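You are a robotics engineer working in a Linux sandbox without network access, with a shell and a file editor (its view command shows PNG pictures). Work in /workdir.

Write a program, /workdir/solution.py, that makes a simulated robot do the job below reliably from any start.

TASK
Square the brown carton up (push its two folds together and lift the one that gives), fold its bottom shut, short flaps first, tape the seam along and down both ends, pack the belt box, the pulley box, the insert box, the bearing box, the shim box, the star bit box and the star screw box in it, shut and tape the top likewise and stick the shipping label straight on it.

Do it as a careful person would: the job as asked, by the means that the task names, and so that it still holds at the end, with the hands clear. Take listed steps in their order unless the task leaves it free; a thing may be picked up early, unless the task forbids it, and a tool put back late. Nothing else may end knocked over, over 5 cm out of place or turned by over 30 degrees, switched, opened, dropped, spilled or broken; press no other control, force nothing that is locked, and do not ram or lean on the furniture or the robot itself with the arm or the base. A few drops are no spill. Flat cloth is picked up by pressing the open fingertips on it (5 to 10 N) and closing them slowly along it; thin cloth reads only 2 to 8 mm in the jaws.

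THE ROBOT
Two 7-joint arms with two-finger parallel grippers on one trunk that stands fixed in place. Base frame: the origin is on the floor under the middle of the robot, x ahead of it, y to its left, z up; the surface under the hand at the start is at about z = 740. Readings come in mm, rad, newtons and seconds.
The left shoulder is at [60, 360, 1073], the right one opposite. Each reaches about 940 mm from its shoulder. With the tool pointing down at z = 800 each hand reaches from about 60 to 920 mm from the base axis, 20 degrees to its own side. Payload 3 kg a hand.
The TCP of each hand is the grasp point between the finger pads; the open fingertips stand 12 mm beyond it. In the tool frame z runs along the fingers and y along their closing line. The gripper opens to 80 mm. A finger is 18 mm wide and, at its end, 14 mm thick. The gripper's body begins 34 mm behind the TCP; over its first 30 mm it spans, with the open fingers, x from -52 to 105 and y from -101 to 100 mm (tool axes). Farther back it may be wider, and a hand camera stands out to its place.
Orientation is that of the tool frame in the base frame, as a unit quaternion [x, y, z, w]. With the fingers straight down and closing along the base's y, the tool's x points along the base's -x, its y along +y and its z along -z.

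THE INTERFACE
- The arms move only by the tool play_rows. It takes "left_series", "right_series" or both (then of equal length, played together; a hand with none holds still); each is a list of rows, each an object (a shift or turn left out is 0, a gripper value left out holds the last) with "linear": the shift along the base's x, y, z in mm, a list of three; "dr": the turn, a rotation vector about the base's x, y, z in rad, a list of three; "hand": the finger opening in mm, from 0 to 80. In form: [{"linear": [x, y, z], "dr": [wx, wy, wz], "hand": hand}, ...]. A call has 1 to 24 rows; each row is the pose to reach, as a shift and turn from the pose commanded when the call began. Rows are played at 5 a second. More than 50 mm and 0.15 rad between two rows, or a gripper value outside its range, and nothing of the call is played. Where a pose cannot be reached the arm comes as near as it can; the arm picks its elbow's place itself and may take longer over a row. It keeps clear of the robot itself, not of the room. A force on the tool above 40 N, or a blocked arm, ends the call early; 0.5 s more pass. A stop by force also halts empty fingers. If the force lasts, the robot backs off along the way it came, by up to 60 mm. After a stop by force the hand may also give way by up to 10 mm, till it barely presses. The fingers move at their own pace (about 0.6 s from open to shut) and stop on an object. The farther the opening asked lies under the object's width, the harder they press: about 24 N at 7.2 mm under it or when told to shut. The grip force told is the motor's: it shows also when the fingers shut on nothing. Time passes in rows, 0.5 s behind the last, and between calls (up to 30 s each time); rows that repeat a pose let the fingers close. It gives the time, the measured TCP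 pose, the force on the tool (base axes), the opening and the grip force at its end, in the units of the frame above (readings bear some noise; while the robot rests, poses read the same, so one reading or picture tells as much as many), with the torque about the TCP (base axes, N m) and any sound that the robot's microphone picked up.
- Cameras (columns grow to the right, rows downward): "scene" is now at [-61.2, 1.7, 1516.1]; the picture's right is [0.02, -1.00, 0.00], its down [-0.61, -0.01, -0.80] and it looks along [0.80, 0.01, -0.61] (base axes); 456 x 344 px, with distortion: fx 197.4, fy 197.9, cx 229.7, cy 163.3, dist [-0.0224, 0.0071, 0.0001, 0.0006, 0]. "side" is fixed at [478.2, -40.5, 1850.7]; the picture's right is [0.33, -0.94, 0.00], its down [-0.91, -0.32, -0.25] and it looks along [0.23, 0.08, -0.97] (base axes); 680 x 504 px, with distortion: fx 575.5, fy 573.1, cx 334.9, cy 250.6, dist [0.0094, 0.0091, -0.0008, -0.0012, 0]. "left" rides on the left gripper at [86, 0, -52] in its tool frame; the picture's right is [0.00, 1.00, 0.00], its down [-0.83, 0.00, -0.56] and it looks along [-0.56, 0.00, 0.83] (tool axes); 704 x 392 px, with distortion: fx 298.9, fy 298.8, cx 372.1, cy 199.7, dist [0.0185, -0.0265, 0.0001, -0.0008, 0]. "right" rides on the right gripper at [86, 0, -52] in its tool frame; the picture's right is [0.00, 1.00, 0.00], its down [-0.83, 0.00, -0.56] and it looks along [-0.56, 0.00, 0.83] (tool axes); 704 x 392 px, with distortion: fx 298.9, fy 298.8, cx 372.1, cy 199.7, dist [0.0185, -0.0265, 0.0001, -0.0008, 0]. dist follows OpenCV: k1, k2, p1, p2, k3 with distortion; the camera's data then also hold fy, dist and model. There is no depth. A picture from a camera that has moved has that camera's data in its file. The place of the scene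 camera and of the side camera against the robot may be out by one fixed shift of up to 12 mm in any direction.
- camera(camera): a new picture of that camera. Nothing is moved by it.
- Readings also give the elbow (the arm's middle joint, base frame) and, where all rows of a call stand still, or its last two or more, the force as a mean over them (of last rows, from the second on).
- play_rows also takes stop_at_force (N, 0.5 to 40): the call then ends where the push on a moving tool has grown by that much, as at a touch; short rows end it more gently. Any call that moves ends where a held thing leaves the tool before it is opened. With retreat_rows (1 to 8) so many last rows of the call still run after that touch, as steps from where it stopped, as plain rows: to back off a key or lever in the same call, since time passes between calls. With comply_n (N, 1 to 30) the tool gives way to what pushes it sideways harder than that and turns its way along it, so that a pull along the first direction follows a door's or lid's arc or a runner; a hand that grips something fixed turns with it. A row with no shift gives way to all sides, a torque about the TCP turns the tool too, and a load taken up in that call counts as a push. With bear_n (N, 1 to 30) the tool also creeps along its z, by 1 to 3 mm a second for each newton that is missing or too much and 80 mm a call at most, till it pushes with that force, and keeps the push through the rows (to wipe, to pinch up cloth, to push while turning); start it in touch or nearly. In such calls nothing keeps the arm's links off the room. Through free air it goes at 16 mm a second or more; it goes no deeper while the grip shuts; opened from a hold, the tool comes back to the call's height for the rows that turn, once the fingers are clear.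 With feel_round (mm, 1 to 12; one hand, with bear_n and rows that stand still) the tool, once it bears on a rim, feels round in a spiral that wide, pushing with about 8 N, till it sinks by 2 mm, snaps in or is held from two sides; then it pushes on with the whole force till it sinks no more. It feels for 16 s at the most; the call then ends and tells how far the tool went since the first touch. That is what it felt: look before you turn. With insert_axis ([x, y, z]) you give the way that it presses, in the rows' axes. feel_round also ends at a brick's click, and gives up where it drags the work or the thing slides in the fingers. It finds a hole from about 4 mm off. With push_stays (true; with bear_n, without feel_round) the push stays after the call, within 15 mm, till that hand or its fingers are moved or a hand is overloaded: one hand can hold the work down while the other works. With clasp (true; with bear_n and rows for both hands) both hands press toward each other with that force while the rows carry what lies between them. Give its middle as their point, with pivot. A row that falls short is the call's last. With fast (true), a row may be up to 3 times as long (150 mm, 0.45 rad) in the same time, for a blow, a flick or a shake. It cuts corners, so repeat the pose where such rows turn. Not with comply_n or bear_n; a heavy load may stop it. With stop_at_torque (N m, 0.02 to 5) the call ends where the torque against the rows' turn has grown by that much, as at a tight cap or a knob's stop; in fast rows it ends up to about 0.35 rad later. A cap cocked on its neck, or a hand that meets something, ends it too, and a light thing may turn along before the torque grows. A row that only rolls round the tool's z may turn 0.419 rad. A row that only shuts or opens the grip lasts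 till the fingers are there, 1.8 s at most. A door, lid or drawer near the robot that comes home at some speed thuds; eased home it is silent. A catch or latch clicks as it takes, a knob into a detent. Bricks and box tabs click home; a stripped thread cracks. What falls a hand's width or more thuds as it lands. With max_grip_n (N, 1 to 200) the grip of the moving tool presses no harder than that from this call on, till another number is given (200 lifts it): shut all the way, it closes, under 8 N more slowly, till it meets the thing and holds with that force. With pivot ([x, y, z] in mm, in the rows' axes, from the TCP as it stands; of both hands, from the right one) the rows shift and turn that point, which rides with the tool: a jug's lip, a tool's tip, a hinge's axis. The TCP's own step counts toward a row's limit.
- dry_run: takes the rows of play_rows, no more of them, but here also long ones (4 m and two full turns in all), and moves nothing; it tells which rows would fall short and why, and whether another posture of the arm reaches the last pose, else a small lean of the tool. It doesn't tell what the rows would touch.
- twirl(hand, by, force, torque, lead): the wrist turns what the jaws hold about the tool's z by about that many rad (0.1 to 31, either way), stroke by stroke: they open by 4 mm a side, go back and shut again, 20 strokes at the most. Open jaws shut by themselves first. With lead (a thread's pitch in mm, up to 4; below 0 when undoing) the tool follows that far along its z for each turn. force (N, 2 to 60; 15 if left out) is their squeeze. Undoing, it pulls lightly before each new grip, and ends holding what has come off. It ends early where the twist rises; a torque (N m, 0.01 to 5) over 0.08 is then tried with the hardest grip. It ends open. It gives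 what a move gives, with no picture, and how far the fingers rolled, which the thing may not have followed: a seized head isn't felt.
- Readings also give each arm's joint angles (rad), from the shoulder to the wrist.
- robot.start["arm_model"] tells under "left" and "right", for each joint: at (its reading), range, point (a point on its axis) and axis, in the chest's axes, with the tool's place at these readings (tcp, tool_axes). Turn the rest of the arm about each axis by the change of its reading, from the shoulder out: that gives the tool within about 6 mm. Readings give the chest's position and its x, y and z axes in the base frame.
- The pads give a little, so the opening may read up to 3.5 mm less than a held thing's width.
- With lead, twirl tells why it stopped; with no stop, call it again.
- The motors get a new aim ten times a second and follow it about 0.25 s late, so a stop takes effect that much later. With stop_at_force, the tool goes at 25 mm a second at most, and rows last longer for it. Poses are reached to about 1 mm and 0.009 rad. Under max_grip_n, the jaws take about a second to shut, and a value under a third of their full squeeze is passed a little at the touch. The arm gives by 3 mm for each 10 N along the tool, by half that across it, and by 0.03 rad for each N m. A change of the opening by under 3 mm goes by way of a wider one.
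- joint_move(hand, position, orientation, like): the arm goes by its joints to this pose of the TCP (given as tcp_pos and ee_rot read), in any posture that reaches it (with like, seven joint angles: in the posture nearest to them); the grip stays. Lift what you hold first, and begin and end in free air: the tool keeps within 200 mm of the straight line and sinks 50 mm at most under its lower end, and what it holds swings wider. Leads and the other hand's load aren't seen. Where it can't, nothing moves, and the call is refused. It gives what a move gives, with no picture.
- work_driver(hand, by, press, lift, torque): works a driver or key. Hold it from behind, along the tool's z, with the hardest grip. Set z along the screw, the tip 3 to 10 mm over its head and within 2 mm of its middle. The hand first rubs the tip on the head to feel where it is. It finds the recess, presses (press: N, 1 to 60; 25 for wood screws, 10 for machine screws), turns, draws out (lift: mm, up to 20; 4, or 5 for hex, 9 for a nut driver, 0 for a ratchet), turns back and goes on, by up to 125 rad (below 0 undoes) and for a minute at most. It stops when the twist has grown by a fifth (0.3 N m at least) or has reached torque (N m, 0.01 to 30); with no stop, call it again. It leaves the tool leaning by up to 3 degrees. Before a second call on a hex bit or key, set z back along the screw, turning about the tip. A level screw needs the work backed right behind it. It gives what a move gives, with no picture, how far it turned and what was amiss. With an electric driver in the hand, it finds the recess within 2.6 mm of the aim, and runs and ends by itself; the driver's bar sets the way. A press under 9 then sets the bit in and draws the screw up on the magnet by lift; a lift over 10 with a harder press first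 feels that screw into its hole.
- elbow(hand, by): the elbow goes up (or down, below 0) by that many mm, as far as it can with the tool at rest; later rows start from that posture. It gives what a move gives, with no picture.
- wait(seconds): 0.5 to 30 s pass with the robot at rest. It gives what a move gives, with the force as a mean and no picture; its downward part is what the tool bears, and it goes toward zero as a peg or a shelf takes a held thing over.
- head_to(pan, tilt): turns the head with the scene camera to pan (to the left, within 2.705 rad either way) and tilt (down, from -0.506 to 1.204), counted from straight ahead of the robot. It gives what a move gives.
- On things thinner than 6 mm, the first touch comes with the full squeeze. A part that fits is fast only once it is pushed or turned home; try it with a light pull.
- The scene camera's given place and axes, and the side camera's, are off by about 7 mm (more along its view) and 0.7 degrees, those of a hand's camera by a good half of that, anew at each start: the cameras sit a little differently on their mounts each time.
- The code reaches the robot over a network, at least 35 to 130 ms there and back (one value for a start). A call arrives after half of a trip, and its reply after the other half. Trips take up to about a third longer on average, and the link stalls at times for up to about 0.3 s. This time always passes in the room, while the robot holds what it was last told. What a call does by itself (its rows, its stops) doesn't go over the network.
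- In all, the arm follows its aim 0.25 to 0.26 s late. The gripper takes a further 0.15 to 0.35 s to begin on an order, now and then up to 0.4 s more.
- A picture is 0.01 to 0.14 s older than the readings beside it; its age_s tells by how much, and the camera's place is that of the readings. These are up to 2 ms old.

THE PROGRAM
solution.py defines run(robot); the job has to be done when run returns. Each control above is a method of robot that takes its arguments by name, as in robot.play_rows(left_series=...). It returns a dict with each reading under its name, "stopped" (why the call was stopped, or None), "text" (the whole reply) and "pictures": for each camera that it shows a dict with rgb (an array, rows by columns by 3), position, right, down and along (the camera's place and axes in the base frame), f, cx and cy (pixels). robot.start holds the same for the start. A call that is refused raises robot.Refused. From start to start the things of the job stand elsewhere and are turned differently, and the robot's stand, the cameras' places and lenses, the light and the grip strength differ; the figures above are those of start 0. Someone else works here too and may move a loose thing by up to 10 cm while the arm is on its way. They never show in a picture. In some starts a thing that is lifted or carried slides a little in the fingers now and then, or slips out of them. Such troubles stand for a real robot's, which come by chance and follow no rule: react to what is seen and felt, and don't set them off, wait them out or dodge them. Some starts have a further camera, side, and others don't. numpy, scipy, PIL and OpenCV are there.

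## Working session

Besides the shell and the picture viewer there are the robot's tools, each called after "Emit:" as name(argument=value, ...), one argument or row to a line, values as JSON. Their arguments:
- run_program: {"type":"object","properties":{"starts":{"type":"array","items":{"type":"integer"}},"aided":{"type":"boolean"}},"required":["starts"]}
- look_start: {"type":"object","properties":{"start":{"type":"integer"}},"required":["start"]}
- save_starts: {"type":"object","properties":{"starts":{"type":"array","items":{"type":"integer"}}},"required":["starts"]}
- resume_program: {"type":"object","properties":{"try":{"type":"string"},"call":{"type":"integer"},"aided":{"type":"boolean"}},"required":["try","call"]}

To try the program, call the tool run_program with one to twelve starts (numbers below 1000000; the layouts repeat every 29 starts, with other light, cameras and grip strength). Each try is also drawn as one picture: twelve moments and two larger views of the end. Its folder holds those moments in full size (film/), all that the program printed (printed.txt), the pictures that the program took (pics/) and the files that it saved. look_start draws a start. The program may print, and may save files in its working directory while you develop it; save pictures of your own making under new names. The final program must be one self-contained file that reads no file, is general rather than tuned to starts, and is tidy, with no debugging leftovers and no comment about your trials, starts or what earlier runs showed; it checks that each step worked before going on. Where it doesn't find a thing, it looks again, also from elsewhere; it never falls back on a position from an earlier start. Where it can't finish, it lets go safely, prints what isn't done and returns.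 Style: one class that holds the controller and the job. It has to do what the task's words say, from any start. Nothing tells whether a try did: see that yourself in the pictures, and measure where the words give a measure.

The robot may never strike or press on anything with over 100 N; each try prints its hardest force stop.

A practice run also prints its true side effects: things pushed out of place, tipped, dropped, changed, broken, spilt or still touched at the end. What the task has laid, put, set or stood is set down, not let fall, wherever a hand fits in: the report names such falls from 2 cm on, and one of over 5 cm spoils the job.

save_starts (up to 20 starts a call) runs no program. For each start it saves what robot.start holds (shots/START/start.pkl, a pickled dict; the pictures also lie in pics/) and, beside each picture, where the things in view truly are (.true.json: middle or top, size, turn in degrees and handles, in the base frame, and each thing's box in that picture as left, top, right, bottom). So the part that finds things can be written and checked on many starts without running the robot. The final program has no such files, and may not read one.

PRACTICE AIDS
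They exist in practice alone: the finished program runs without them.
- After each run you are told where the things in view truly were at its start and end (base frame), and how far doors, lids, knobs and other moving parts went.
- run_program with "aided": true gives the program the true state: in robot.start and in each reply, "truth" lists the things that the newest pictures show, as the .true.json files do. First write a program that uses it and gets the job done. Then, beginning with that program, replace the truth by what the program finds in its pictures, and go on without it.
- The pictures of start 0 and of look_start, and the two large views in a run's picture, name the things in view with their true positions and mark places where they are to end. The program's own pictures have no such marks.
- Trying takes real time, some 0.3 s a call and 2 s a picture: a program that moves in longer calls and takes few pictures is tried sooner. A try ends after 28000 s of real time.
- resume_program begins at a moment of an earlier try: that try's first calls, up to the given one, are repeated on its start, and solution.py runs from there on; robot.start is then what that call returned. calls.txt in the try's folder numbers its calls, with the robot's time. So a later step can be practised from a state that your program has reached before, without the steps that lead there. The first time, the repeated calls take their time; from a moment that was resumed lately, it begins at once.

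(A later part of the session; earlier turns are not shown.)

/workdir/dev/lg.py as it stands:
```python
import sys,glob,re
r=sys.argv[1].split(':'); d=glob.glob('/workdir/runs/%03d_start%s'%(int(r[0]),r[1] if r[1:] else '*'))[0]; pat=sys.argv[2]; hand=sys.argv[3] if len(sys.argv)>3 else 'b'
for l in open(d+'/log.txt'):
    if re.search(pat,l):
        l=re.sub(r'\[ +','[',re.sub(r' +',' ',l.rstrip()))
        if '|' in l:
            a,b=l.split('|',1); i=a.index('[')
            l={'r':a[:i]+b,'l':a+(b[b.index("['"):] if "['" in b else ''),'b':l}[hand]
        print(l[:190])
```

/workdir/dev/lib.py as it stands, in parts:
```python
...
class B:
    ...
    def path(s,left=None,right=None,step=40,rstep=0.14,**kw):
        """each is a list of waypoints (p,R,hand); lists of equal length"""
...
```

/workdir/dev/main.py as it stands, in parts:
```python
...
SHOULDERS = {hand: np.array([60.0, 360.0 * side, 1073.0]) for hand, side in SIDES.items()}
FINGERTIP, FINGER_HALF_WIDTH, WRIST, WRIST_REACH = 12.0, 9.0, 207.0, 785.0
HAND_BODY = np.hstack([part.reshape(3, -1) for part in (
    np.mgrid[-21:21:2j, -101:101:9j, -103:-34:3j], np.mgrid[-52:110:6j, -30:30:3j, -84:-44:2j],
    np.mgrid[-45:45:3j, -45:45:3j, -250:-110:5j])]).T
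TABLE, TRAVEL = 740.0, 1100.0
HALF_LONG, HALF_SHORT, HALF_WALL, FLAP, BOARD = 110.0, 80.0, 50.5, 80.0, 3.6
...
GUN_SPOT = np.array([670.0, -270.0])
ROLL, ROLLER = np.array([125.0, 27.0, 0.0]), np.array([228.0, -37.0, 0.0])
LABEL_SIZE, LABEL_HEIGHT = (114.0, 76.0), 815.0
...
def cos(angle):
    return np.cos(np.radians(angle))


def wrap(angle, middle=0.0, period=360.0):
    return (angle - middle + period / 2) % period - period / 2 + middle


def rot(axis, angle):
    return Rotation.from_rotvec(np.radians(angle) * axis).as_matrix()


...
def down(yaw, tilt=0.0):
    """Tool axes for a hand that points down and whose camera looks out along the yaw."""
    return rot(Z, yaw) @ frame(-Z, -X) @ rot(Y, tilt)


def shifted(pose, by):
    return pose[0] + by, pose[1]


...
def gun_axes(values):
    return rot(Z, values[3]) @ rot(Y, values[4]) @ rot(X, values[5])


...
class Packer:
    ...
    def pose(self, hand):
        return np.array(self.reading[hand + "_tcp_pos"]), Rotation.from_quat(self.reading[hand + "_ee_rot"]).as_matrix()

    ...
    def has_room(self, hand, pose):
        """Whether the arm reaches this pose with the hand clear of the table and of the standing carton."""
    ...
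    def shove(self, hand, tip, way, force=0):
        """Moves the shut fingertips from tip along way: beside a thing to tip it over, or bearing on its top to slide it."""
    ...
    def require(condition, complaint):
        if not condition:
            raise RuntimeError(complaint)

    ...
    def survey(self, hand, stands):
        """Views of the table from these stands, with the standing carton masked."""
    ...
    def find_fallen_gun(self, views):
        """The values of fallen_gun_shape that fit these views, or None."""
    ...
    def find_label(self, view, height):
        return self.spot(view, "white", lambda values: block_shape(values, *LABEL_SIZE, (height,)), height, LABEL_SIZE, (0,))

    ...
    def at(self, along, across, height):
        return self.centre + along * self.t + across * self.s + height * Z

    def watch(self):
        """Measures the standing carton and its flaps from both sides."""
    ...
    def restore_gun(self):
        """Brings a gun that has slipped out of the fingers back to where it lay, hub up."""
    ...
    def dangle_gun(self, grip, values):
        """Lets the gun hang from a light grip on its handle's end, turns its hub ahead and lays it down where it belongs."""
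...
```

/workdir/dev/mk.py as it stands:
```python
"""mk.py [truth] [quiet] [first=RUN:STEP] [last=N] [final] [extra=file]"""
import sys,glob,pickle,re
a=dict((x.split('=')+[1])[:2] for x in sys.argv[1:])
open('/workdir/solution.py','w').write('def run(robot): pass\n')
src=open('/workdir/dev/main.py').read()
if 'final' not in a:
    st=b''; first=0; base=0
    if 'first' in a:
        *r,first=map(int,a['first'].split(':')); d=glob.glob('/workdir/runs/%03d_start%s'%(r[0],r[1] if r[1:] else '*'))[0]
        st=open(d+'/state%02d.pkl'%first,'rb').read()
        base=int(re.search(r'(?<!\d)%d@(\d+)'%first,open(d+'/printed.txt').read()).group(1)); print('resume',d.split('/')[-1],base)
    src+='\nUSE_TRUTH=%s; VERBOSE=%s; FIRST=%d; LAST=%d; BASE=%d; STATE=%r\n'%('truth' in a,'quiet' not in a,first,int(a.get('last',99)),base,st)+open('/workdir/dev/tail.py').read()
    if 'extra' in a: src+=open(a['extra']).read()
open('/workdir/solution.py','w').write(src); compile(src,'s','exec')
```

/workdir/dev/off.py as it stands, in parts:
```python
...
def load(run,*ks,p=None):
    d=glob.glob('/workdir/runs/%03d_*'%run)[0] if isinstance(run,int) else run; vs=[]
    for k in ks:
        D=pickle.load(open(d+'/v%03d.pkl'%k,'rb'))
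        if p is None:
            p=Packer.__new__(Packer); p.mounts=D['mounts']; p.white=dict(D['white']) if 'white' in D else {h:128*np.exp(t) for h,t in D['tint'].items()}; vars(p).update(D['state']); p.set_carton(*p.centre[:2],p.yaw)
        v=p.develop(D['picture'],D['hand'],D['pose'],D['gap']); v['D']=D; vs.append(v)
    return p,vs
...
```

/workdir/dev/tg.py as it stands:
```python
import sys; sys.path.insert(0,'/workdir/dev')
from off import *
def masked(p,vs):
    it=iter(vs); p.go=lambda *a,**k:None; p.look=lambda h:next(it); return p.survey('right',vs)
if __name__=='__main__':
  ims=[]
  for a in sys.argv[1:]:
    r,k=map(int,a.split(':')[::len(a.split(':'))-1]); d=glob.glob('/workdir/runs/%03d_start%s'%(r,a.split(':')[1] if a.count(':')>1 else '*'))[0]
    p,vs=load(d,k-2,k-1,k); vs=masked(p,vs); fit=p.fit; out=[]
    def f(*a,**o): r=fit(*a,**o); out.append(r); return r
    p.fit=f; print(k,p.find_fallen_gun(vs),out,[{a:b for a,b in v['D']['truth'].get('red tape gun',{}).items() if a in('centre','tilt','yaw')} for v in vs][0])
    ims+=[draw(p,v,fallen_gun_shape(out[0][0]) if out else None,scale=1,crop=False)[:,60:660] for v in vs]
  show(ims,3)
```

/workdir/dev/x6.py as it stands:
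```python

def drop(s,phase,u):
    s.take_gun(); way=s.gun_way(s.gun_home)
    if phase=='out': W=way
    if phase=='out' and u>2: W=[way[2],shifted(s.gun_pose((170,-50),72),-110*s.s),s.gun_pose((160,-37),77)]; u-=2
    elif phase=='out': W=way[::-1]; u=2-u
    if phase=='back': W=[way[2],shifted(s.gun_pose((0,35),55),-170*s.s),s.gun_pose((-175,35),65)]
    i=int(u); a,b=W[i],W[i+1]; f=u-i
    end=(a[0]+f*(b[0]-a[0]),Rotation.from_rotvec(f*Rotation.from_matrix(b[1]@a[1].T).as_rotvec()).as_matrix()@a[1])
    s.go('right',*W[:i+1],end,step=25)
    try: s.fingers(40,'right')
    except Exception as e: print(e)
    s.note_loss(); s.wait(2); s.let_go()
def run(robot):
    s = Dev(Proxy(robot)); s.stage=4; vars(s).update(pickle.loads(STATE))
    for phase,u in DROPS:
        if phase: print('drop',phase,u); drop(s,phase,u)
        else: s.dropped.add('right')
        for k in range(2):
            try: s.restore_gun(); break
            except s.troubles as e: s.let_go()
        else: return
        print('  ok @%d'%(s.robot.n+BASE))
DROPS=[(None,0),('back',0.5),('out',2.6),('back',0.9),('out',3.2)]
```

View /workdir/tmp/m.png

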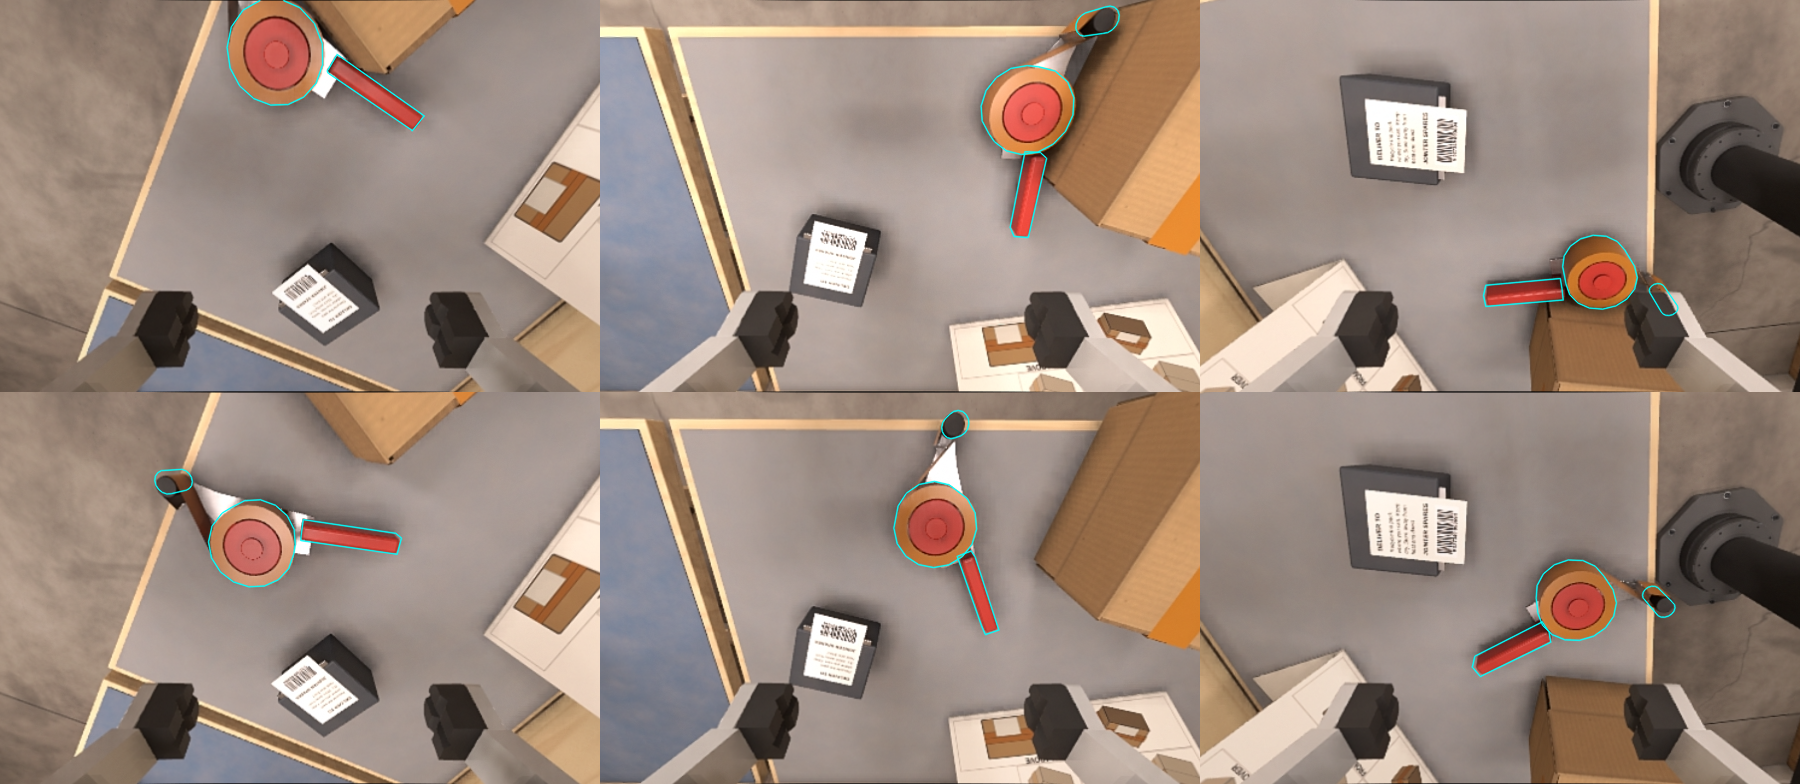

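```bash
cd /workdir; cat > tmp/r.py <<'E'
class Ed:
    def __init__(s,p='/workdir/dev/main.py'): s.p=p; s.s=open(p).read()
    def R(s,a,b,n=1):
        assert s.s.count(a)==n,(a,s.s.count(a)); s.s=s.s.replace(a,b)
    def B(s,a,b,new):
        i=s.s.index(a); j=s.s.index(b,i); s.s=s.s[:i]+new+s.s[j:]
    def W(s): open(s.p,'w').write(s.s); compile(s.s,'x','exec')
E
cat > tmp/e.py <<'E'
from r import Ed
e=Ed()
e.B('    def has_room(','    def shove(','''    def has_room(self, hand, pose):
        """Whether the arm reaches this pose with the hand clear of the table, the standing carton and the label's feeder."""
        position, axes = pose
        body = position + HAND_BODY @ axes.T
        along, across, height = np.abs((body - self.centre) @ rot(Z, self.yaw)).T
        margin = 15 + np.clip(height - self.hinge + 10, 0, 70) * (min(self.flaps) < -10)
        meets = (along < HALF_LONG + margin) & (across < HALF_SHORT + margin) & (height < self.hinge + FLAP + 10)
        if self.feeder is not None:
            meets |= (np.abs(body[:, :2] - self.feeder[:2]).max(axis=1) < 75) & (height < LABEL_HEIGHT + 8)
        return (not meets.any() and height.min() > TABLE + 10
                and np.linalg.norm(position - WRIST * axes[:, 2] - SHOULDERS[hand]) < WRIST_REACH - 5)

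''')
e.R("self.gun_home = None","self.gun_home = self.feeder = None")
e.B('    def restore_gun(','    def dangle_gun(','''    def restore_gun(self):
        """Brings a gun that has slipped out of the fingers back to where it lay, hub up."""
        if "right" not in self.dropped:
            return
        stands = [(np.array(place, float), down(yaw, 10), 80) for place, yaw in
                  (((740, -400, 1100), 80), ((680, -300, 1120), 20), ((680, -200, 1100), -30))]
        for _ in range(7):
            views = self.survey("right", stands)
            values, self.feeder = self.find_fallen_gun(views), self.find_label(views[1], LABEL_HEIGHT)
            self.require(values is not None, "the fallen tape gun was not found")
            axes = gun_axes(values)
            ahead, side, hub = axes.T
            roll, tail = values[:3] + axes @ ROLL, values[:3] - 48 * ahead
            if hub[2] > 0.9 and np.linalg.norm(values[:2] - self.gun_home[:2]) < 35 and abs(wrap(values[3] - self.gun_home[2])) < 20:
                self.dropped.remove("right")
                self.watch()
                return
            grips = [(tail, down(wrap(values[3] + turn, 80), tilt))
                     for tilt in (0, 15, -15, 30, -30, 45) for turn in (0, 180) if abs(wrap(values[3] + turn - 80)) < 125]
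            grips = [grip for grip in grips if self.has_room("right", grip)]
            drag = np.r_[GUN_SPOT + (55 * ahead[0], 0) - roll[:2], 0]
            if abs(hub[2]) < 0.7:
                push = np.r_[-hub[:2], 0] / np.linalg.norm(hub[:2])
                self.shove("right", roll + 30 * Z - 55 * push, 80 * push)
            elif grips and np.linalg.norm(drag) < 130:
                self.dangle_gun(grips[0], values)
            elif np.linalg.norm(drag) > 35:
                self.shove("right", roll + 28 * Z, drag, 14)
            else:
                push = side * np.sign(side @ (tail - self.centre)) * (1, 1, 0)
                self.shove("right", tail + 10 * ahead - 35 * push, 95 * push + 15 * ahead)
        raise RuntimeError("the fallen tape gun could not be put right")

''')
e.W()
E
PYTHONPATH=tmp python3 tmp/e.py; sed -i "s/^DROPS=.*/DROPS=[(None,0),('back',0.9),('out',3.2),('out',2.3),('back',0.2)]/; s/range(2):/range(1):/" dev/x6.py; grep -n "joint_move" runs/093_start30/calls.txt | tail -8;  python3 dev/lg.py 93 'park' r | cut -c1-100;python3 dev/mk.py quiet first=92:30:5 extra=dev/x6.py; sed -i 's/vars(s).update(pickle.loads(STATE))/vars(s).update(pickle.loads(STATE))/' dev/x6.py
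```

```text
310:310 586.0 s joint_move
311:311 590.9 s joint_move
348:348 638.9 s joint_move
349:349 641.5 s joint_move
447:447 807.8 s joint_move
448:448 809.7 s joint_move
550:550 967.0 s joint_move
551:551 968.8 s joint_move
212 park:316 t428  [685.8 -370.2 1053.2] F[-0.3 -0.2 0.4] g80.1 Tz-0.00
213 park:316 t432  [560.3 -330.5 1099.9] F[-0.1 0.4 0.6] g80.1 Tz0.01
266 park:316 t526  [604.6 -201.7 1038.6] F[-0.6 0.6 -0.1] g40.2 Tz-0.02
267 park:316 t529  [559.4 -330.6 1099.8] F[-0.4 0.1 -0.3] g40.2 Tz0.00
288 park:316 t586  [683.1 -218.9 1099.1] F[-0.2 0.2 0.6] g80.0 Tz0.01
289 park:316 t591  [560.6 -329.8 1099.9] F[0.7 -0.5 -0.2] g80.0 Tz-0.00
326 park:316 t639  [725.2 -227.7 1059.9] F[0.4 -0.1 0.8] g57.0 Tz-0.02
327 park:316 t642  [560. -330. 1100.2] F[0.2 -0.5 -1.1] g57.0 Tz-0.03
425 park:316 t808  [669.8 -270.2 1057.1] F[0.2 0.1 0.8] g16.1 Tz-0.01
426 park:316 t810  [559.7 -330. 1100. ] F[0. 0.5 0. ] g16.1 Tz0.00
528 park:316 t967  [668.4 -270.6 1055.7] F[0.8 -1.1 -0.1] g16.3 Tz0.00
529 park:316 t969  [560. -330.1 1100.2] F[0.1 1. 0.5] g16.3 Tz0.00
resume 092_start30 210
```

```bash
cd /workdir; sed -i "s/^DROPS=.*/DROPS=[(None,0),('out',2.6),('back',0.9),('out',3.2),('out',2.3),('back',0.2)]/" dev/x6.py; python3 dev/mk.py quiet first=92:30:5 extra=dev/x6.py
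```

```text
resume 092_start30 210
```

Emit:
resume_program(
  try="092_start30",
  call=232,
  aided=true,
)

```text
start 30: the program ran to its end; ended at 429 s after 3 calls; force stops 0; side effects: none; picture: runs/094_start30/film.png
truly, at the start (base frame, mm): brown carton middle [668.0, 97.0, 742.0], turned -91.0 degrees; belt box middle [726.0, 313.0, 754.0], turned -77.0 degrees; brown carton inside top [623.0, 98.0, 823.0], turned -91.0 degrees; pulley box middle [816.0, 326.0, 755.0], turned -87.0 degrees; insert box middle [619.0, 280.0, 751.0], turned -105.0 degrees; bearing box middle [601.0, 445.0, 754.0], turned -100.0 degrees; shim box middle [912.0, 330.0, 750.0], turned -75.0 degrees; star bit box middle [831.0, 425.0, 750.0], turned -91.0 degrees; star screw box middle [720.0, 464.0, 751.0], turned -80.0 degrees; shipping label middle [852.0, -417.0, 815.0], turned -106.0 degrees; brown carton back wall middle [666.0, -63.0, 751.0], turned to 178.0 degrees (shut 90.0, open 0.0); brown carton back top flap middle [758.0, -63.0, 751.0], turned to 0.0 degrees (shut 90.0, open 0.0); red tape gun middle [744.0, -241.0, 769.0], turned 2.0 degrees; brown carton back bottom flap middle [575.0, -62.0, 751.0], turned to 0.0 degrees (shut 90.0, open 0.0); brown carton left bottom flap middle [581.0, 128.0, 748.0], turned to 0.0 degrees (shut 90.0, open 0.0); brown carton front top flap middle [759.0, 96.0, 742.0], turned to 0.0 degrees (shut 90.0, open 0.0)
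truly, at the end (base frame, mm): brown carton middle [623.0, -93.0, 871.0], turned -23.0 degrees; belt box middle [726.0, 313.0, 754.0], turned -77.0 degrees; brown carton inside top [655.0, -18.0, 916.0], turned -23.0 degrees; pulley box middle [816.0, 326.0, 755.0], turned -87.0 degrees; insert box middle [619.0, 280.0, 751.0], turned -105.0 degrees; bearing box middle [601.0, 445.0, 754.0], turned -100.0 degrees; shim box middle [912.0, 330.0, 750.0], turned -75.0 degrees; star bit box middle [831.0, 425.0, 750.0], turned -91.0 degrees; star screw box middle [720.0, 464.0, 751.0], turned -80.0 degrees; shipping label middle [852.0, -417.0, 815.0], turned -106.0 degrees; brown carton front bottom flap middle [639.0, -55.0, 922.0], turned to 90.0 degrees (shut 90.0, open 0.0); red tape gun middle [638.0, -228.0, 769.0], turned 8.0 degrees; brown carton left bottom flap middle [589.0, 10.0, 918.0], turned to 89.7 degrees (shut 90.0, open 0.0); brown carton back bottom flap middle [671.0, 20.0, 922.0], turned to 90.0 degrees (shut 90.0, open 0.0); brown carton right bottom flap middle [721.0, -45.0, 918.0], turned to 89.7 degrees (shut 90.0, open 0.0); brown carton back wall middle [687.0, 58.0, 871.0], turned to 90.4 degrees (shut 90.0, open 0.0)
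truly, parts that move: brown carton back wall turns from 90 (shut) to 0 (open) degrees: 178 at the start, 90.4 to 178 on the way, 90.4 at the end; brown carton back top flap turns from 90 (shut) to 0 (open) degrees: 0 at the start, 0 to 0 on the way, 0 at the end; brown carton back bottom flap turns from 90 (shut) to 0 (open) degrees: 0 at the start, 0 to 90 on the way, 90 at the end; brown carton left bottom flap turns from 90 (shut) to 0 (open) degrees: 0 at the start, 0 to 89.7 on the way, 89.7 at the end; brown carton front top flap turns from 90 (shut) to 0 (open) degrees: 0 at the start, 0 to 0 on the way, 0 at the end; brown carton front bottom flap turns from 90 (shut) to 0 (open) degrees: 90 at the start, 90 to 90 on the way, 90 at the end; brown carton right bottom flap turns from 90 (shut) to 0 (open) degrees: 89.7 at the start, 89.7 to 89.7 on the way, 89.7 at the end; brown carton left wall turns from 90 (shut) to 0 (open) degrees: 89.6 at the start, 89.6 to 89.6 on the way, 89.6 at the end
  gun FAIL the right hand did not reach its pose [('restore_gun', 938), ('survey', 510), ('go', 281), ('move', 253)] #211
```

```bash
cd /workdir; cat runs/094*/log.txt | cut -c1-330; head -3 runs/093*/log.txt | cut -c1-330
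```

```text
211 survey:510 t426 [ 560.1  330.1 1100.6] F[ 0.8  0.7 -0.2] g80.1 | [ 706.1 -569.8 1054.1] F[-0.6  0.4  0.5] g80.1 Tz0.02 
212 park:316 t427 [ 560.3  329.9 1100.5] F[-0.7 -0.1  0. ] g80.1 | [ 706.6 -569.7 1053.3] F[-0.3 -0.5 -0.1] g80.1 Tz0.00 
213 park:316 t429 [ 560.2  329.9 1100.5] F[-0.5 -0.5 -0.2] g80.1 | [ 560.  -330.2 1100.6] F[ 0.8  0.4 -0.9] g80.1 Tz0.01 
211 survey:507 t427 [ 560.1  330.  1100.6] F[ 0.9  0.6 -0.3] g80.1 | [ 685.9 -370.2 1053.4] F[-0.5  0.1  0.3] g80.1 Tz0.01 
212 park:316 t428 [ 560.3  329.9 1100.5] F[-0.7 -0.1  0. ] g80.1 | [ 685.8 -370.2 1053.2] F[-0.3 -0.2  0.4] g80.1 Tz-0.00 
213 park:316 t432 [ 560.3  330.1 1100.4] F[-0.2  0.2  0.2] g80.1 | [ 560.3 -330.5 1099.9] F[-0.1  0.4  0.6] g80.1 Tz0.01 
```

```bash
cd /workdir; sed -i 's/vars(s).update(pickle.loads(STATE))$/vars(s).update(pickle.loads(STATE)); s.aim={h:s.pose(h) for h in HANDS}/' dev/x6.py; python3 dev/mk.py quiet first=92:30:5 extra=dev/x6.py
```

```text
resume 092_start30 210
```

Emit:
resume_program(
  try="092_start30",
  call=232,
  aided=true,
)

```text
start 30: the program ran to its end; ended at 580 s after 87 calls; force stops 0; side effects: none; picture: runs/095_start30/film.png
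truly, at the start (base frame, mm): brown carton middle [668.0, 97.0, 742.0], turned -91.0 degrees; belt box middle [726.0, 313.0, 754.0], turned -77.0 degrees; brown carton inside top [623.0, 98.0, 823.0], turned -91.0 degrees; pulley box middle [816.0, 326.0, 755.0], turned -87.0 degrees; insert box middle [619.0, 280.0, 751.0], turned -105.0 degrees; bearing box middle [601.0, 445.0, 754.0], turned -100.0 degrees; shim box middle [912.0, 330.0, 750.0], turned -75.0 degrees; star bit box middle [831.0, 425.0, 750.0], turned -91.0 degrees; star screw box middle [720.0, 464.0, 751.0], turned -80.0 degrees; shipping label middle [852.0, -417.0, 815.0], turned -106.0 degrees; brown carton back wall middle [666.0, -63.0, 751.0], turned to 178.0 degrees (shut 90.0, open 0.0); brown carton back top flap middle [758.0, -63.0, 751.0], turned to 0.0 degrees (shut 90.0, open 0.0); red tape gun middle [744.0, -241.0, 769.0], turned 2.0 degrees; brown carton back bottom flap middle [575.0, -62.0, 751.0], turned to 0.0 degrees (shut 90.0, open 0.0); brown carton left bottom flap middle [581.0, 128.0, 748.0], turned to 0.0 degrees (shut 90.0, open 0.0); brown carton front top flap middle [759.0, 96.0, 742.0], turned to 0.0 degrees (shut 90.0, open 0.0)
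truly, at the end (base frame, mm): brown carton middle [532.0, -55.0, 871.0], turned -39.0 degrees; belt box middle [726.0, 313.0, 754.0], turned -77.0 degrees; brown carton inside top [583.0, 9.0, 916.0], turned -39.0 degrees; pulley box middle [816.0, 326.0, 755.0], turned -87.0 degrees; insert box middle [619.0, 280.0, 751.0], turned -105.0 degrees; bearing box middle [601.0, 445.0, 754.0], turned -100.0 degrees; shim box middle [912.0, 330.0, 750.0], turned -75.0 degrees; star bit box middle [831.0, 425.0, 750.0], turned -91.0 degrees; star screw box middle [720.0, 464.0, 751.0], turned -80.0 degrees; shipping label middle [852.0, -417.0, 815.0], turned -106.0 degrees; brown carton left bottom flap middle [528.0, 53.0, 918.0], turned to 89.7 degrees (shut 90.0, open 0.0); brown carton back bottom flap middle [610.0, 40.0, 922.0], turned to 90.0 degrees (shut 90.0, open 0.0); brown carton left wall middle [497.0, 79.0, 871.0], turned to 89.6 degrees (shut 90.0, open 0.0); red tape gun middle [657.0, -271.0, 769.0], turned 163.0 degrees; brown carton back wall middle [636.0, 72.0, 871.0], turned to 90.4 degrees (shut 90.0, open 0.0); brown carton front bottom flap middle [558.0, -23.0, 922.0], turned to 90.0 degrees (shut 90.0, open 0.0)
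truly, parts that move: brown carton back wall turns from 90 (shut) to 0 (open) degrees: 178 at the start, 90.4 to 178 on the way, 90.4 at the end; brown carton back top flap turns from 90 (shut) to 0 (open) degrees: 0 at the start, 0 to 1.4 on the way, 1.4 at the end; brown carton back bottom flap turns from 90 (shut) to 0 (open) degrees: 0 at the start, 0 to 90 on the way, 90 at the end; brown carton left bottom flap turns from 90 (shut) to 0 (open) degrees: 0 at the start, 0 to 89.7 on the way, 89.7 at the end; brown carton front top flap turns from 90 (shut) to 0 (open) degrees: 0 at the start, 0 to 1 on the way, 1 at the end; brown carton front bottom flap turns from 90 (shut) to 0 (open) degrees: 90 at the start, 90 to 90 on the way, 90 at the end; brown carton right bottom flap turns from 90 (shut) to 0 (open) degrees: 89.7 at the start, 89.7 to 89.7 on the way, 89.7 at the end; brown carton left wall turns from 90 (shut) to 0 (open) degrees: 89.6 at the start, 89.6 to 89.6 on the way, 89.6 at the end
   gun v32 [ 555.2 -257.7  771.1    8.8   -1.3   -2.1] ([638.0, -228.0, 769.0], 8.0, 0) #219
   gun v35 [ 663.6 -257.9  769.4    2.5   -1.1   -1.2] ([751.0, -238.0, 769.0], 2.0, 0) #238
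  ok @244
drop out 2.6
   gun v43 [ 990.2 -147.3  766.6  164.8   -2.1   -0.9] ([728.0, -245.0, 942.0], 2.0, 69) #275
   gun v46 [ 746.9 -280.1  768.1  162.8   -1.1    1.2] ([657.0, -271.0, 769.0], 163.0, 0) #294
  #295 dangle_gun:966 ['right hand out of reach, approached as far as the arm can: row 18 (row 18: joint 7 at its end (1 is at the shoulder); short by 4.0 mm and 0.105 rad)']
  gun FAIL the right hand did not reach its pose [('restore_gun', 956), ('dangle_gun', 966), ('go', 281), ('move', 253)] #295
```

```bash
cd /workdir; cat > tmp/e.py <<'E'
from r import Ed
e=Ed()
e.R("(((740, -400, 1100), 80), ((680, -300, 1120), 20), ((680, -200, 1100), -30))","(((740, -400, 1100), 80), ((680, -200, 1100), -30), ((680, -300, 1120), 40))")
e.R("self.find_label(views[1], LABEL_HEIGHT)","self.find_label(views[0], LABEL_HEIGHT)")
e.R('''            drag = np.r_[GUN_SPOT + (55 * ahead[0], 0) - roll[:2], 0]
''','''            along, across, _ = (roll - self.centre) @ rot(Z, self.yaw)
            behind = along > HALF_LONG and across > -120
            drag = np.r_[(self.at(210, -155, 0)[:2] if behind else GUN_SPOT + (55 * ahead[0], 0)) - roll[:2], 0]
''')
e.R("elif grips and np.linalg.norm(drag) < 130:","elif grips and np.linalg.norm(drag) < 130 and not behind:")
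e.W()
E
PYTHONPATH=tmp python3 tmp/e.py; python3 dev/mk.py quiet first=92:30:5 extra=dev/x6.py
```

```text
resume 092_start30 210
```

Emit:
resume_program(
  try="092_start30",
  call=232,
  aided=true,
)

```text
start 30: the program ran to its end; ended at 556 s after 78 calls; force stops 0; side effects: none; picture: runs/096_start30/film.png
truly, at the start (base frame, mm): brown carton middle [668.0, 97.0, 742.0], turned -91.0 degrees; belt box middle [726.0, 313.0, 754.0], turned -77.0 degrees; brown carton inside top [623.0, 98.0, 823.0], turned -91.0 degrees; pulley box middle [816.0, 326.0, 755.0], turned -87.0 degrees; insert box middle [619.0, 280.0, 751.0], turned -105.0 degrees; bearing box middle [601.0, 445.0, 754.0], turned -100.0 degrees; shim box middle [912.0, 330.0, 750.0], turned -75.0 degrees; star bit box middle [831.0, 425.0, 750.0], turned -91.0 degrees; star screw box middle [720.0, 464.0, 751.0], turned -80.0 degrees; shipping label middle [852.0, -417.0, 815.0], turned -106.0 degrees; brown carton back wall middle [666.0, -63.0, 751.0], turned to 178.0 degrees (shut 90.0, open 0.0); brown carton back top flap middle [758.0, -63.0, 751.0], turned to 0.0 degrees (shut 90.0, open 0.0); red tape gun middle [744.0, -241.0, 769.0], turned 2.0 degrees; brown carton back bottom flap middle [575.0, -62.0, 751.0], turned to 0.0 degrees (shut 90.0, open 0.0); brown carton left bottom flap middle [581.0, 128.0, 748.0], turned to 0.0 degrees (shut 90.0, open 0.0); brown carton front top flap middle [759.0, 96.0, 742.0], turned to 0.0 degrees (shut 90.0, open 0.0)
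truly, at the end (base frame, mm): brown carton middle [631.0, -88.0, 871.0], turned -21.0 degrees; belt box middle [726.0, 313.0, 754.0], turned -77.0 degrees; brown carton inside top [661.0, -12.0, 916.0], turned -21.0 degrees; pulley box middle [816.0, 326.0, 755.0], turned -87.0 degrees; insert box middle [619.0, 280.0, 751.0], turned -105.0 degrees; bearing box middle [601.0, 445.0, 754.0], turned -100.0 degrees; shim box middle [912.0, 330.0, 750.0], turned -75.0 degrees; star bit box middle [831.0, 425.0, 750.0], turned -91.0 degrees; star screw box middle [720.0, 464.0, 751.0], turned -80.0 degrees; shipping label middle [852.0, -417.0, 815.0], turned -106.0 degrees; brown carton front bottom flap middle [646.0, -50.0, 922.0], turned to 90.0 degrees (shut 90.0, open 0.0); brown carton left bottom flap middle [595.0, 14.0, 918.0], turned to 89.7 degrees (shut 90.0, open 0.0); brown carton back bottom flap middle [677.0, 26.0, 922.0], turned to 90.0 degrees (shut 90.0, open 0.0); brown carton back wall middle [692.0, 64.0, 871.0], turned to 90.4 degrees (shut 90.0, open 0.0); brown carton left wall middle [557.0, 29.0, 871.0], turned to 89.6 degrees (shut 90.0, open 0.0); brown carton right bottom flap middle [728.0, -38.0, 918.0], turned to 89.7 degrees (shut 90.0, open 0.0)
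truly, parts that move: brown carton back wall turns from 90 (shut) to 0 (open) degrees: 178 at the start, 90.4 to 178 on the way, 90.4 at the end; brown carton back top flap turns from 90 (shut) to 0 (open) degrees: 0 at the start, 0 to 0 on the way, 0 at the end; brown carton back bottom flap turns from 90 (shut) to 0 (open) degrees: 0 at the start, 0 to 90 on the way, 90 at the end; brown carton left bottom flap turns from 90 (shut) to 0 (open) degrees: 0 at the start, 0 to 89.7 on the way, 89.7 at the end; brown carton front top flap turns from 90 (shut) to 0 (open) degrees: 0 at the start, -6.2 to 1 on the way, -1.1 at the end; brown carton front bottom flap turns from 90 (shut) to 0 (open) degrees: 90 at the start, 90 to 90 on the way, 90 at the end; brown carton right bottom flap turns from 90 (shut) to 0 (open) degrees: 89.7 at the start, 89.7 to 89.7 on the way, 89.7 at the end; brown carton left wall turns from 90 (shut) to 0 (open) degrees: 89.6 at the start, 89.6 to 89.6 on the way, 89.6 at the end
   gun v32 [ 554.8 -257.8  771.5    8.7   -1.1   -1.9] ([638.0, -228.0, 769.0], 8.0, 0) #219
   gun v35 [ 663.6 -258.2  769.6    2.8   -1.1   -1.4] ([751.0, -238.0, 769.0], 2.0, 0) #238
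  ok @244
drop out 2.6
   gun v43 [ 996.7 -174.4  766.4  137.8   -1.8   -0. ] ([728.0, -245.0, 941.0], 3.0, 70) #275
  #277 shove:338 ['the right forearm leant on something, up to 46 N']
  #278 press:304 ['the right forearm leant on something, up to 9 N']
  #279 press:308 ['the right forearm leant on something, up to 21 N']
  #280 press:304 ['the right forearm leant on something, up to 21 N']
  #281 press:308 ['the right forearm leant on something, up to 34 N']
  #282 press:304 ['the right forearm leant on something, up to 35 N']
  #283 press:308 ['the right forearm leant on something, up to 45 N', 'stopped in row 1 (right hand): the arm was blocked (forearm on something outside); the commanded pose is now the measured one']
  gun FAIL stopped in row 1 (right hand): the arm was blocked (forearm on something outside); the com [('restore_gun', 960), ('shove', 340), ('press', 308), ('go', 281), ('move', 253)] #283
  #284 open_idle_fingers:1328 ['the right forearm leant on something, up to 7 N']
  #285 withdraw:1333 ['the right forearm leant on something, up to 7 N']
```

```bash
cd /workdir; python3 dev/lg.py 96 'shove|press' r | cut -c1-110; cat > tmp/t.py <<'E'
import sys; sys.path.insert(0,'/workdir/dev')
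from off import *
p,vs=load(96,43); p.feeder=None
values=np.array([996.7,-174.4,766.4,137.8,-1.8,0]); tip=values[:3]+gun_axes(values)@ROLL+28*Z; way=np.r_[p.at(210,-155,0)[:2]-tip[:2],0]; print(tip,way)
for lean in (0,15,30,45,60):
  for toward in range(0,360,30):
    ok=[]
    for yaw in (90,45,135,0):
      axes=rot(rot(Z, toward) @ Y, -lean) @ down(yaw); pose=(tip-12*axes[:,2],axes)
      if p.has_room('right',pose) and p.has_room('right',shifted(pose,way)): ok.append(yaw); w=pose[0]-207*axes[:,2]
    if ok: print(lean,toward,ok,w,(w-p.centre)@rot(Z,p.yaw))
E
python3 tmp/t.py; ls runs/096*/film; sed -n 1,25p dev/kin.py | cut -c1-160
```

```text
276 shove:337 t539  [859. -125.4 852.5] F[0.8 0. -0.6] g0.1 Tz-0.01
277 shove:338 t542  [878.2 -114.7 827. ] F[-0.4 -0.1 -0.2] g0.1 Tz0.02 ['the right forearm leant on something,
278 press:304 t543  [878.1 -114.7 827.6] F[-0.2 0.1 -0.1] g0.1 Tz-0.01 ['the right forearm leant on something,
279 press:308 t544  [878.7 -113.7 828.4] F[0.5 -0.2 -0.1] g0.1 Tz-0.04 ['the right forearm leant on something,
280 press:304 t545  [878.8 -113.7 828.4] F[-0.1 -0. 0.1] g0.1 Tz-0.01 ['the right forearm leant on something, 
281 press:308 t546  [880.9 -111.9 829.5] F[0.1 0.7 -0.3] g0.1 Tz0.01 ['the right forearm leant on something, u
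282 press:304 t547  [880.9 -111.7 829.5] F[0.3 -0. -0.1] g0.1 Tz0.00 ['the right forearm leant on something, u
283 press:308 t548  [882.6 -111.2 831.5] F[0.6 0.1 0.6] g0.1 Tz0.03 ['the right forearm leant on something, up
[ 886.  -110.5  798.3] [ -96.1 -128.3    0. ]
30 30 [135] [ 791.2 -165.2  988. ] [183.5 -86.4 988. ]
45 60 [90, 45, 135, 0] [ 808.6 -244.6  953.2] [ 229.4 -153.4  953.2]
00_421s.png
01_445s.png
02_445s.png
03_469s.png
04_469s.png
05_494s.png
06_494s.png
07_523s.png
08_523s.png
09_551s.png
10_551s.png
11_556s.png
import numpy as np, pickle
from scipy.spatial.transform import Rotation as Rot
from scipy.optimize import least_squares
_S=pickle.load(open('/workdir/shots/0/start.pkl','rb'))
M=_S['arm_model']; CH=np.array([0,0,1073.])
def rod(a,t):
    K=np.array([[0,-a[2],a[1]],[a[2],0,-a[0]],[-a[1],a[0],0]]); return np.eye(3)+np.sin(t)*K+(1-np.cos(t))*K@K
def fk(h,q,full=False):
    m=M[h]; R=np.eye(3); t=np.zeros(3); P=[];A=[]
    for i in range(7):
        a=np.array(m['axis'][i]); a=a/np.linalg.norm(a); p=np.array(m['point'][i])
        P.append(R@p+t+CH); A.append(R@a)
        Ri=rod(a,q[i]-m['at'][i]); t=R@(p-Ri@p)+t; R=R@Ri
    p=R@np.array(m['tcp'])+t+CH; Rt=R@np.array(m['tool_axes']).T
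    return (p,Rt,np.array(P),np.array(A)) if full else (p,Rt)
def ik(h,p,R,q0,it=60,qn=None):
    lim=np.array(M[h]['range']); q=np.array(q0,float); mid=lim.mean(1); half=(lim[:,1]-lim[:,0])/2
    for k in range(it):
        pp,RR,P,A=fk(h,q,True)
        e=np.r_[(p-pp)/300,Rot.from_matrix(R@RR.T).as_rotvec()]
        J=np.r_[np.cross(A,pp-P).T/300,A.T]
        Ji=J.T@np.linalg.inv(J@J.T+1e-3*np.eye(6))
        dq=Ji@e
        if k<it-15:
            g=-((q-mid)/half)**5*0.3 if qn is None else (np.array(qn)-q)*0.2
```

View /workdir/runs/096_start30/film.png

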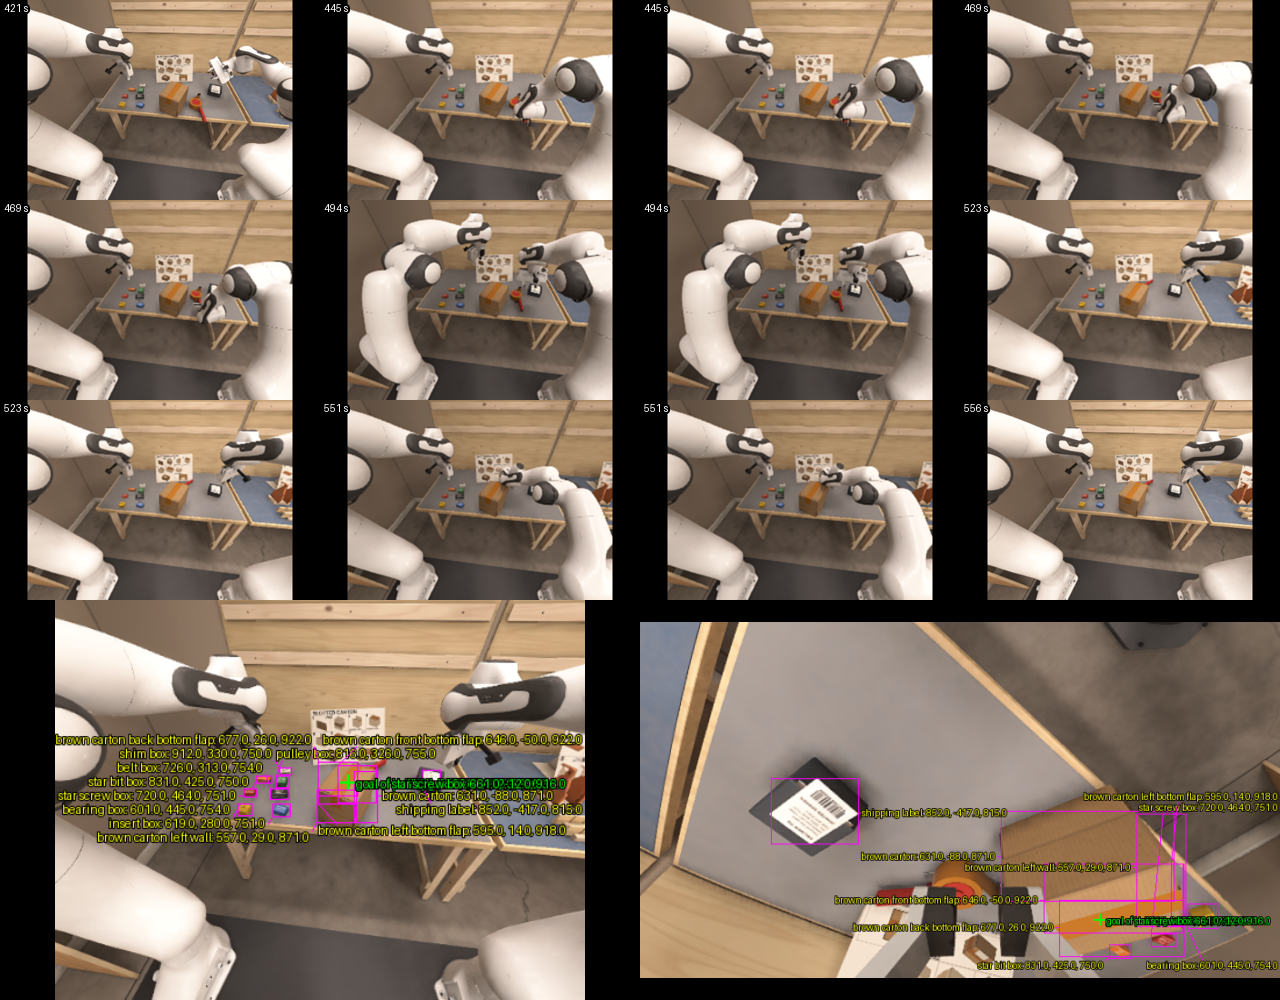

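```bash
cd /workdir; cat > tmp/e.py <<'E'
from r import Ed
e=Ed()
e.B('    def has_room(','    def shove(','''    def has_room(self, hand, pose):
        """Whether the arm reaches this pose and keeps clear of the table, the standing carton and the label's feeder."""
        position, axes = pose
        wrist = position - WRIST * axes[:, 2]
        arm = SHOULDERS[hand] - wrist
        forearm = wrist + np.linspace(0, 0.4, 6)[:, None, None] * arm + ((0, -70, -50), (0, 0, -80), (0, 70, -50))
        body = np.r_[position + HAND_BODY @ axes.T, forearm.reshape(-1, 3)]
        along, across, height = np.abs((body - self.centre) @ rot(Z, self.yaw)).T
        margin = 15 + np.clip(height - self.hinge + 10, 0, 70) * (min(self.flaps) < -10)
        top = self.hinge + 15 + FLAP * cos(self.flaps).max()
        meets = (along < HALF_LONG + margin) & (across < HALF_SHORT + margin) & (height < top)
        if self.feeder is not None:
            meets |= (np.abs(body[:, :2] - self.feeder[:2]).max(axis=1) < 75) & (height < LABEL_HEIGHT + 8)
        return not meets.any() and height.min() > TABLE + 10 and np.linalg.norm(arm) < WRIST_REACH - 5

''')
e.W()
E
PYTHONPATH=tmp python3 tmp/e.py; python3 tmp/t.py; python3 dev/mk.py quiet first=92:30:5 extra=dev/x6.py
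```

```text
[ 886.  -110.5  798.3] [ -96.1 -128.3    0. ]
30 30 [135] [ 791.2 -165.2  988. ] [183.5 -86.4 988. ]
45 60 [90, 45, 135, 0] [ 808.6 -244.6  953.2] [ 229.4 -153.4  953.2]
resume 092_start30 210
```

Emit:
resume_program(
  try="092_start30",
  call=232,
  aided=true,
)

```text
start 30: the program ran to its end; ended at 648 s after 127 calls; force stops 0; side effects: none; picture: runs/097_start30/film.png
truly, at the start (base frame, mm): brown carton middle [668.0, 97.0, 742.0], turned -91.0 degrees; belt box middle [726.0, 313.0, 754.0], turned -77.0 degrees; brown carton inside top [623.0, 98.0, 823.0], turned -91.0 degrees; pulley box middle [816.0, 326.0, 755.0], turned -87.0 degrees; insert box middle [619.0, 280.0, 751.0], turned -105.0 degrees; bearing box middle [601.0, 445.0, 754.0], turned -100.0 degrees; shim box middle [912.0, 330.0, 750.0], turned -75.0 degrees; star bit box middle [831.0, 425.0, 750.0], turned -91.0 degrees; star screw box middle [720.0, 464.0, 751.0], turned -80.0 degrees; shipping label middle [852.0, -417.0, 815.0], turned -106.0 degrees; brown carton back wall middle [666.0, -63.0, 751.0], turned to 178.0 degrees (shut 90.0, open 0.0); brown carton back top flap middle [758.0, -63.0, 751.0], turned to 0.0 degrees (shut 90.0, open 0.0); red tape gun middle [744.0, -241.0, 769.0], turned 2.0 degrees; brown carton back bottom flap middle [575.0, -62.0, 751.0], turned to 0.0 degrees (shut 90.0, open 0.0); brown carton left bottom flap middle [581.0, 128.0, 748.0], turned to 0.0 degrees (shut 90.0, open 0.0); brown carton front top flap middle [759.0, 96.0, 742.0], turned to 0.0 degrees (shut 90.0, open 0.0)
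truly, at the end (base frame, mm): brown carton middle [623.0, -93.0, 871.0], turned -23.0 degrees; belt box middle [726.0, 313.0, 754.0], turned -77.0 degrees; brown carton inside top [655.0, -18.0, 916.0], turned -23.0 degrees; pulley box middle [816.0, 326.0, 755.0], turned -87.0 degrees; insert box middle [619.0, 280.0, 751.0], turned -105.0 degrees; bearing box middle [601.0, 445.0, 754.0], turned -100.0 degrees; shim box middle [912.0, 330.0, 750.0], turned -75.0 degrees; star bit box middle [831.0, 425.0, 750.0], turned -91.0 degrees; star screw box middle [720.0, 464.0, 751.0], turned -80.0 degrees; shipping label middle [852.0, -417.0, 815.0], turned -106.0 degrees; brown carton front bottom flap middle [639.0, -55.0, 922.0], turned to 90.0 degrees (shut 90.0, open 0.0); red tape gun middle [664.0, -307.0, 767.0], turned 169.0 degrees; brown carton left bottom flap middle [589.0, 10.0, 918.0], turned to 89.7 degrees (shut 90.0, open 0.0); brown carton right bottom flap middle [721.0, -45.0, 918.0], turned to 89.7 degrees (shut 90.0, open 0.0); brown carton back bottom flap middle [671.0, 20.0, 922.0], turned to 90.0 degrees (shut 90.0, open 0.0); brown carton back wall middle [687.0, 58.0, 871.0], turned to 90.4 degrees (shut 90.0, open 0.0)
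truly, parts that move: brown carton back wall turns from 90 (shut) to 0 (open) degrees: 178 at the start, 90.4 to 178 on the way, 90.4 at the end; brown carton back top flap turns from 90 (shut) to 0 (open) degrees: 0 at the start, 0 to 0 on the way, 0 at the end; brown carton back bottom flap turns from 90 (shut) to 0 (open) degrees: 0 at the start, 0 to 90 on the way, 90 at the end; brown carton left bottom flap turns from 90 (shut) to 0 (open) degrees: 0 at the start, 0 to 89.7 on the way, 89.7 at the end; brown carton front top flap turns from 90 (shut) to 0 (open) degrees: 0 at the start, 0 to 1 on the way, 1 at the end; brown carton front bottom flap turns from 90 (shut) to 0 (open) degrees: 90 at the start, 90 to 90 on the way, 90 at the end; brown carton right bottom flap turns from 90 (shut) to 0 (open) degrees: 89.7 at the start, 89.7 to 89.7 on the way, 89.7 at the end; brown carton left wall turns from 90 (shut) to 0 (open) degrees: 89.6 at the start, 89.6 to 89.6 on the way, 89.6 at the end
   gun v32 [ 554.9 -257.7  771.3    8.7   -1.2   -2.3] ([638.0, -228.0, 769.0], 8.0, 0) #219
   gun v35 [ 665.2 -257.2  769.8    2.6   -1.1   -1.4] ([753.0, -237.0, 769.0], 2.0, 0) #238
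  ok @244
drop out 2.6
   gun v43 [ 731.1 -353.7  761.1  162.1   -3.2  180. ] ([652.0, -312.0, 767.0], 162.0, 176) #275
   gun v46 [ 733.7 -351.2  761.   163.3   -3.5  179.5] ([653.0, -312.0, 767.0], 164.0, 176) #287
   gun v49 [ 737.  -348.4  761.   164.7   -3.6  179.6] ([656.0, -310.0, 767.0], 165.0, 176) #299
   gun v52 [ 740.9 -345.6  761.2  165.8   -3.5  179.7] ([659.0, -309.0, 767.0], 166.0, 176) #311
   gun v55 [ 744.  -343.3  761.3  166.7   -3.5  179.8] ([661.0, -308.0, 767.0], 167.0, 176) #323
   gun v58 [ 747.3 -340.3  760.7  168.1   -3.4  180.2] ([664.0, -307.0, 767.0], 169.0, 176) #335
  gun FAIL what fell lies out of reach [('restore_gun', 966), ('shove', 339)] #335
```

```bash
cd /workdir; python3 dev/lg.py 97 'shove|press' r | cut -c1-130 | head -8; cat > tmp/t.py <<'E'
import sys; sys.path.insert(0,'/workdir/dev')
from off import *
p,vs=load(97,41); p.feeder=p.find_label(vs[0],815); print(p.feeder,p.flaps,p.hinge)
values=np.array([731.1,-353.7,761.1,162.1,-3.2,180]); axes=gun_axes(values); print('roll',values[:3]+axes@ROLL)
for tilt in (0,15,-15,30,-30,45):
  for turn in (0,180):
    g=(values[:3] - 48 * axes[:, 0], down(wrap(values[3] + turn, 80), tilt)); f=p.feeder; a=p.has_room('right',g); p.feeder=None; print(tilt,turn,a,p.has_room('right',g),end=' | '); p.feeder=f
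E
python3 tmp/t.py; python3 dev/tg.py 97:43
```

```text
276 shove:340 t538  [747.4 -331.8 813.7] F[0.2 0.6 1.1] g0.3 Tz-0.03
277 shove:341 t541  [770.5 -333.6 772.5] F[-0.8 -0.1 0.1] g0.3 Tz-0.03 ["stopped in row 2 (right hand): the force on the tool chan
278 shove:346 t543  [709.9 -332.6 1005.5] F[0.3 -1.1 0.2] g0.3 Tz-0.03
288 shove:340 t560  [747.9 -327.8 812.2] F[0.1 0.7 0.1] g0.0 Tz-0.03
289 shove:341 t564  [770.5 -327.6 774.2] F[0.3 0.2 -0.1] g0.0 Tz-0.03 ["stopped in row 2 (right hand): the force on the tool chang
290 shove:346 t566  [710.9 -326.7 1007.6] F[0. 0.6 0.1] g0.0 Tz-0.01
300 shove:340 t583  [752.2 -323.6 811.9] F[-0.6 1. 0.4] g0.1 Tz0.04
301 shove:341 t586  [773.6 -324.9 774.4] F[-0.7 0.4 -0.1] g0.1 Tz-0.00 ["stopped in row 2 (right hand): the force on the tool chan
[ 850.6 -413.8  164.     1. ] [91.1 86.3 92.8 85.7] 921.5
roll [ 620.6 -289.6  768.1]
0 0 False True | 0 180 False True | 15 0 False True | 15 180 False True | -15 0 False True | -15 180 False True | 30 0 False True | 30 180 False False | -30 0 False False | -30 180 False False | 45 0 False True | 45 180 False False | 43 [ 731.1 -353.7  761.1  162.1   -3.2  180. ] [(array([ 731.1, -353.7,  761.1,  162.1,   -3.2,  180. ]), np.float64(0.5857418111753372))] {'centre': [652.0, -312.0, 767.0], 'yaw': 162.0, 'tilt': 176}
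```

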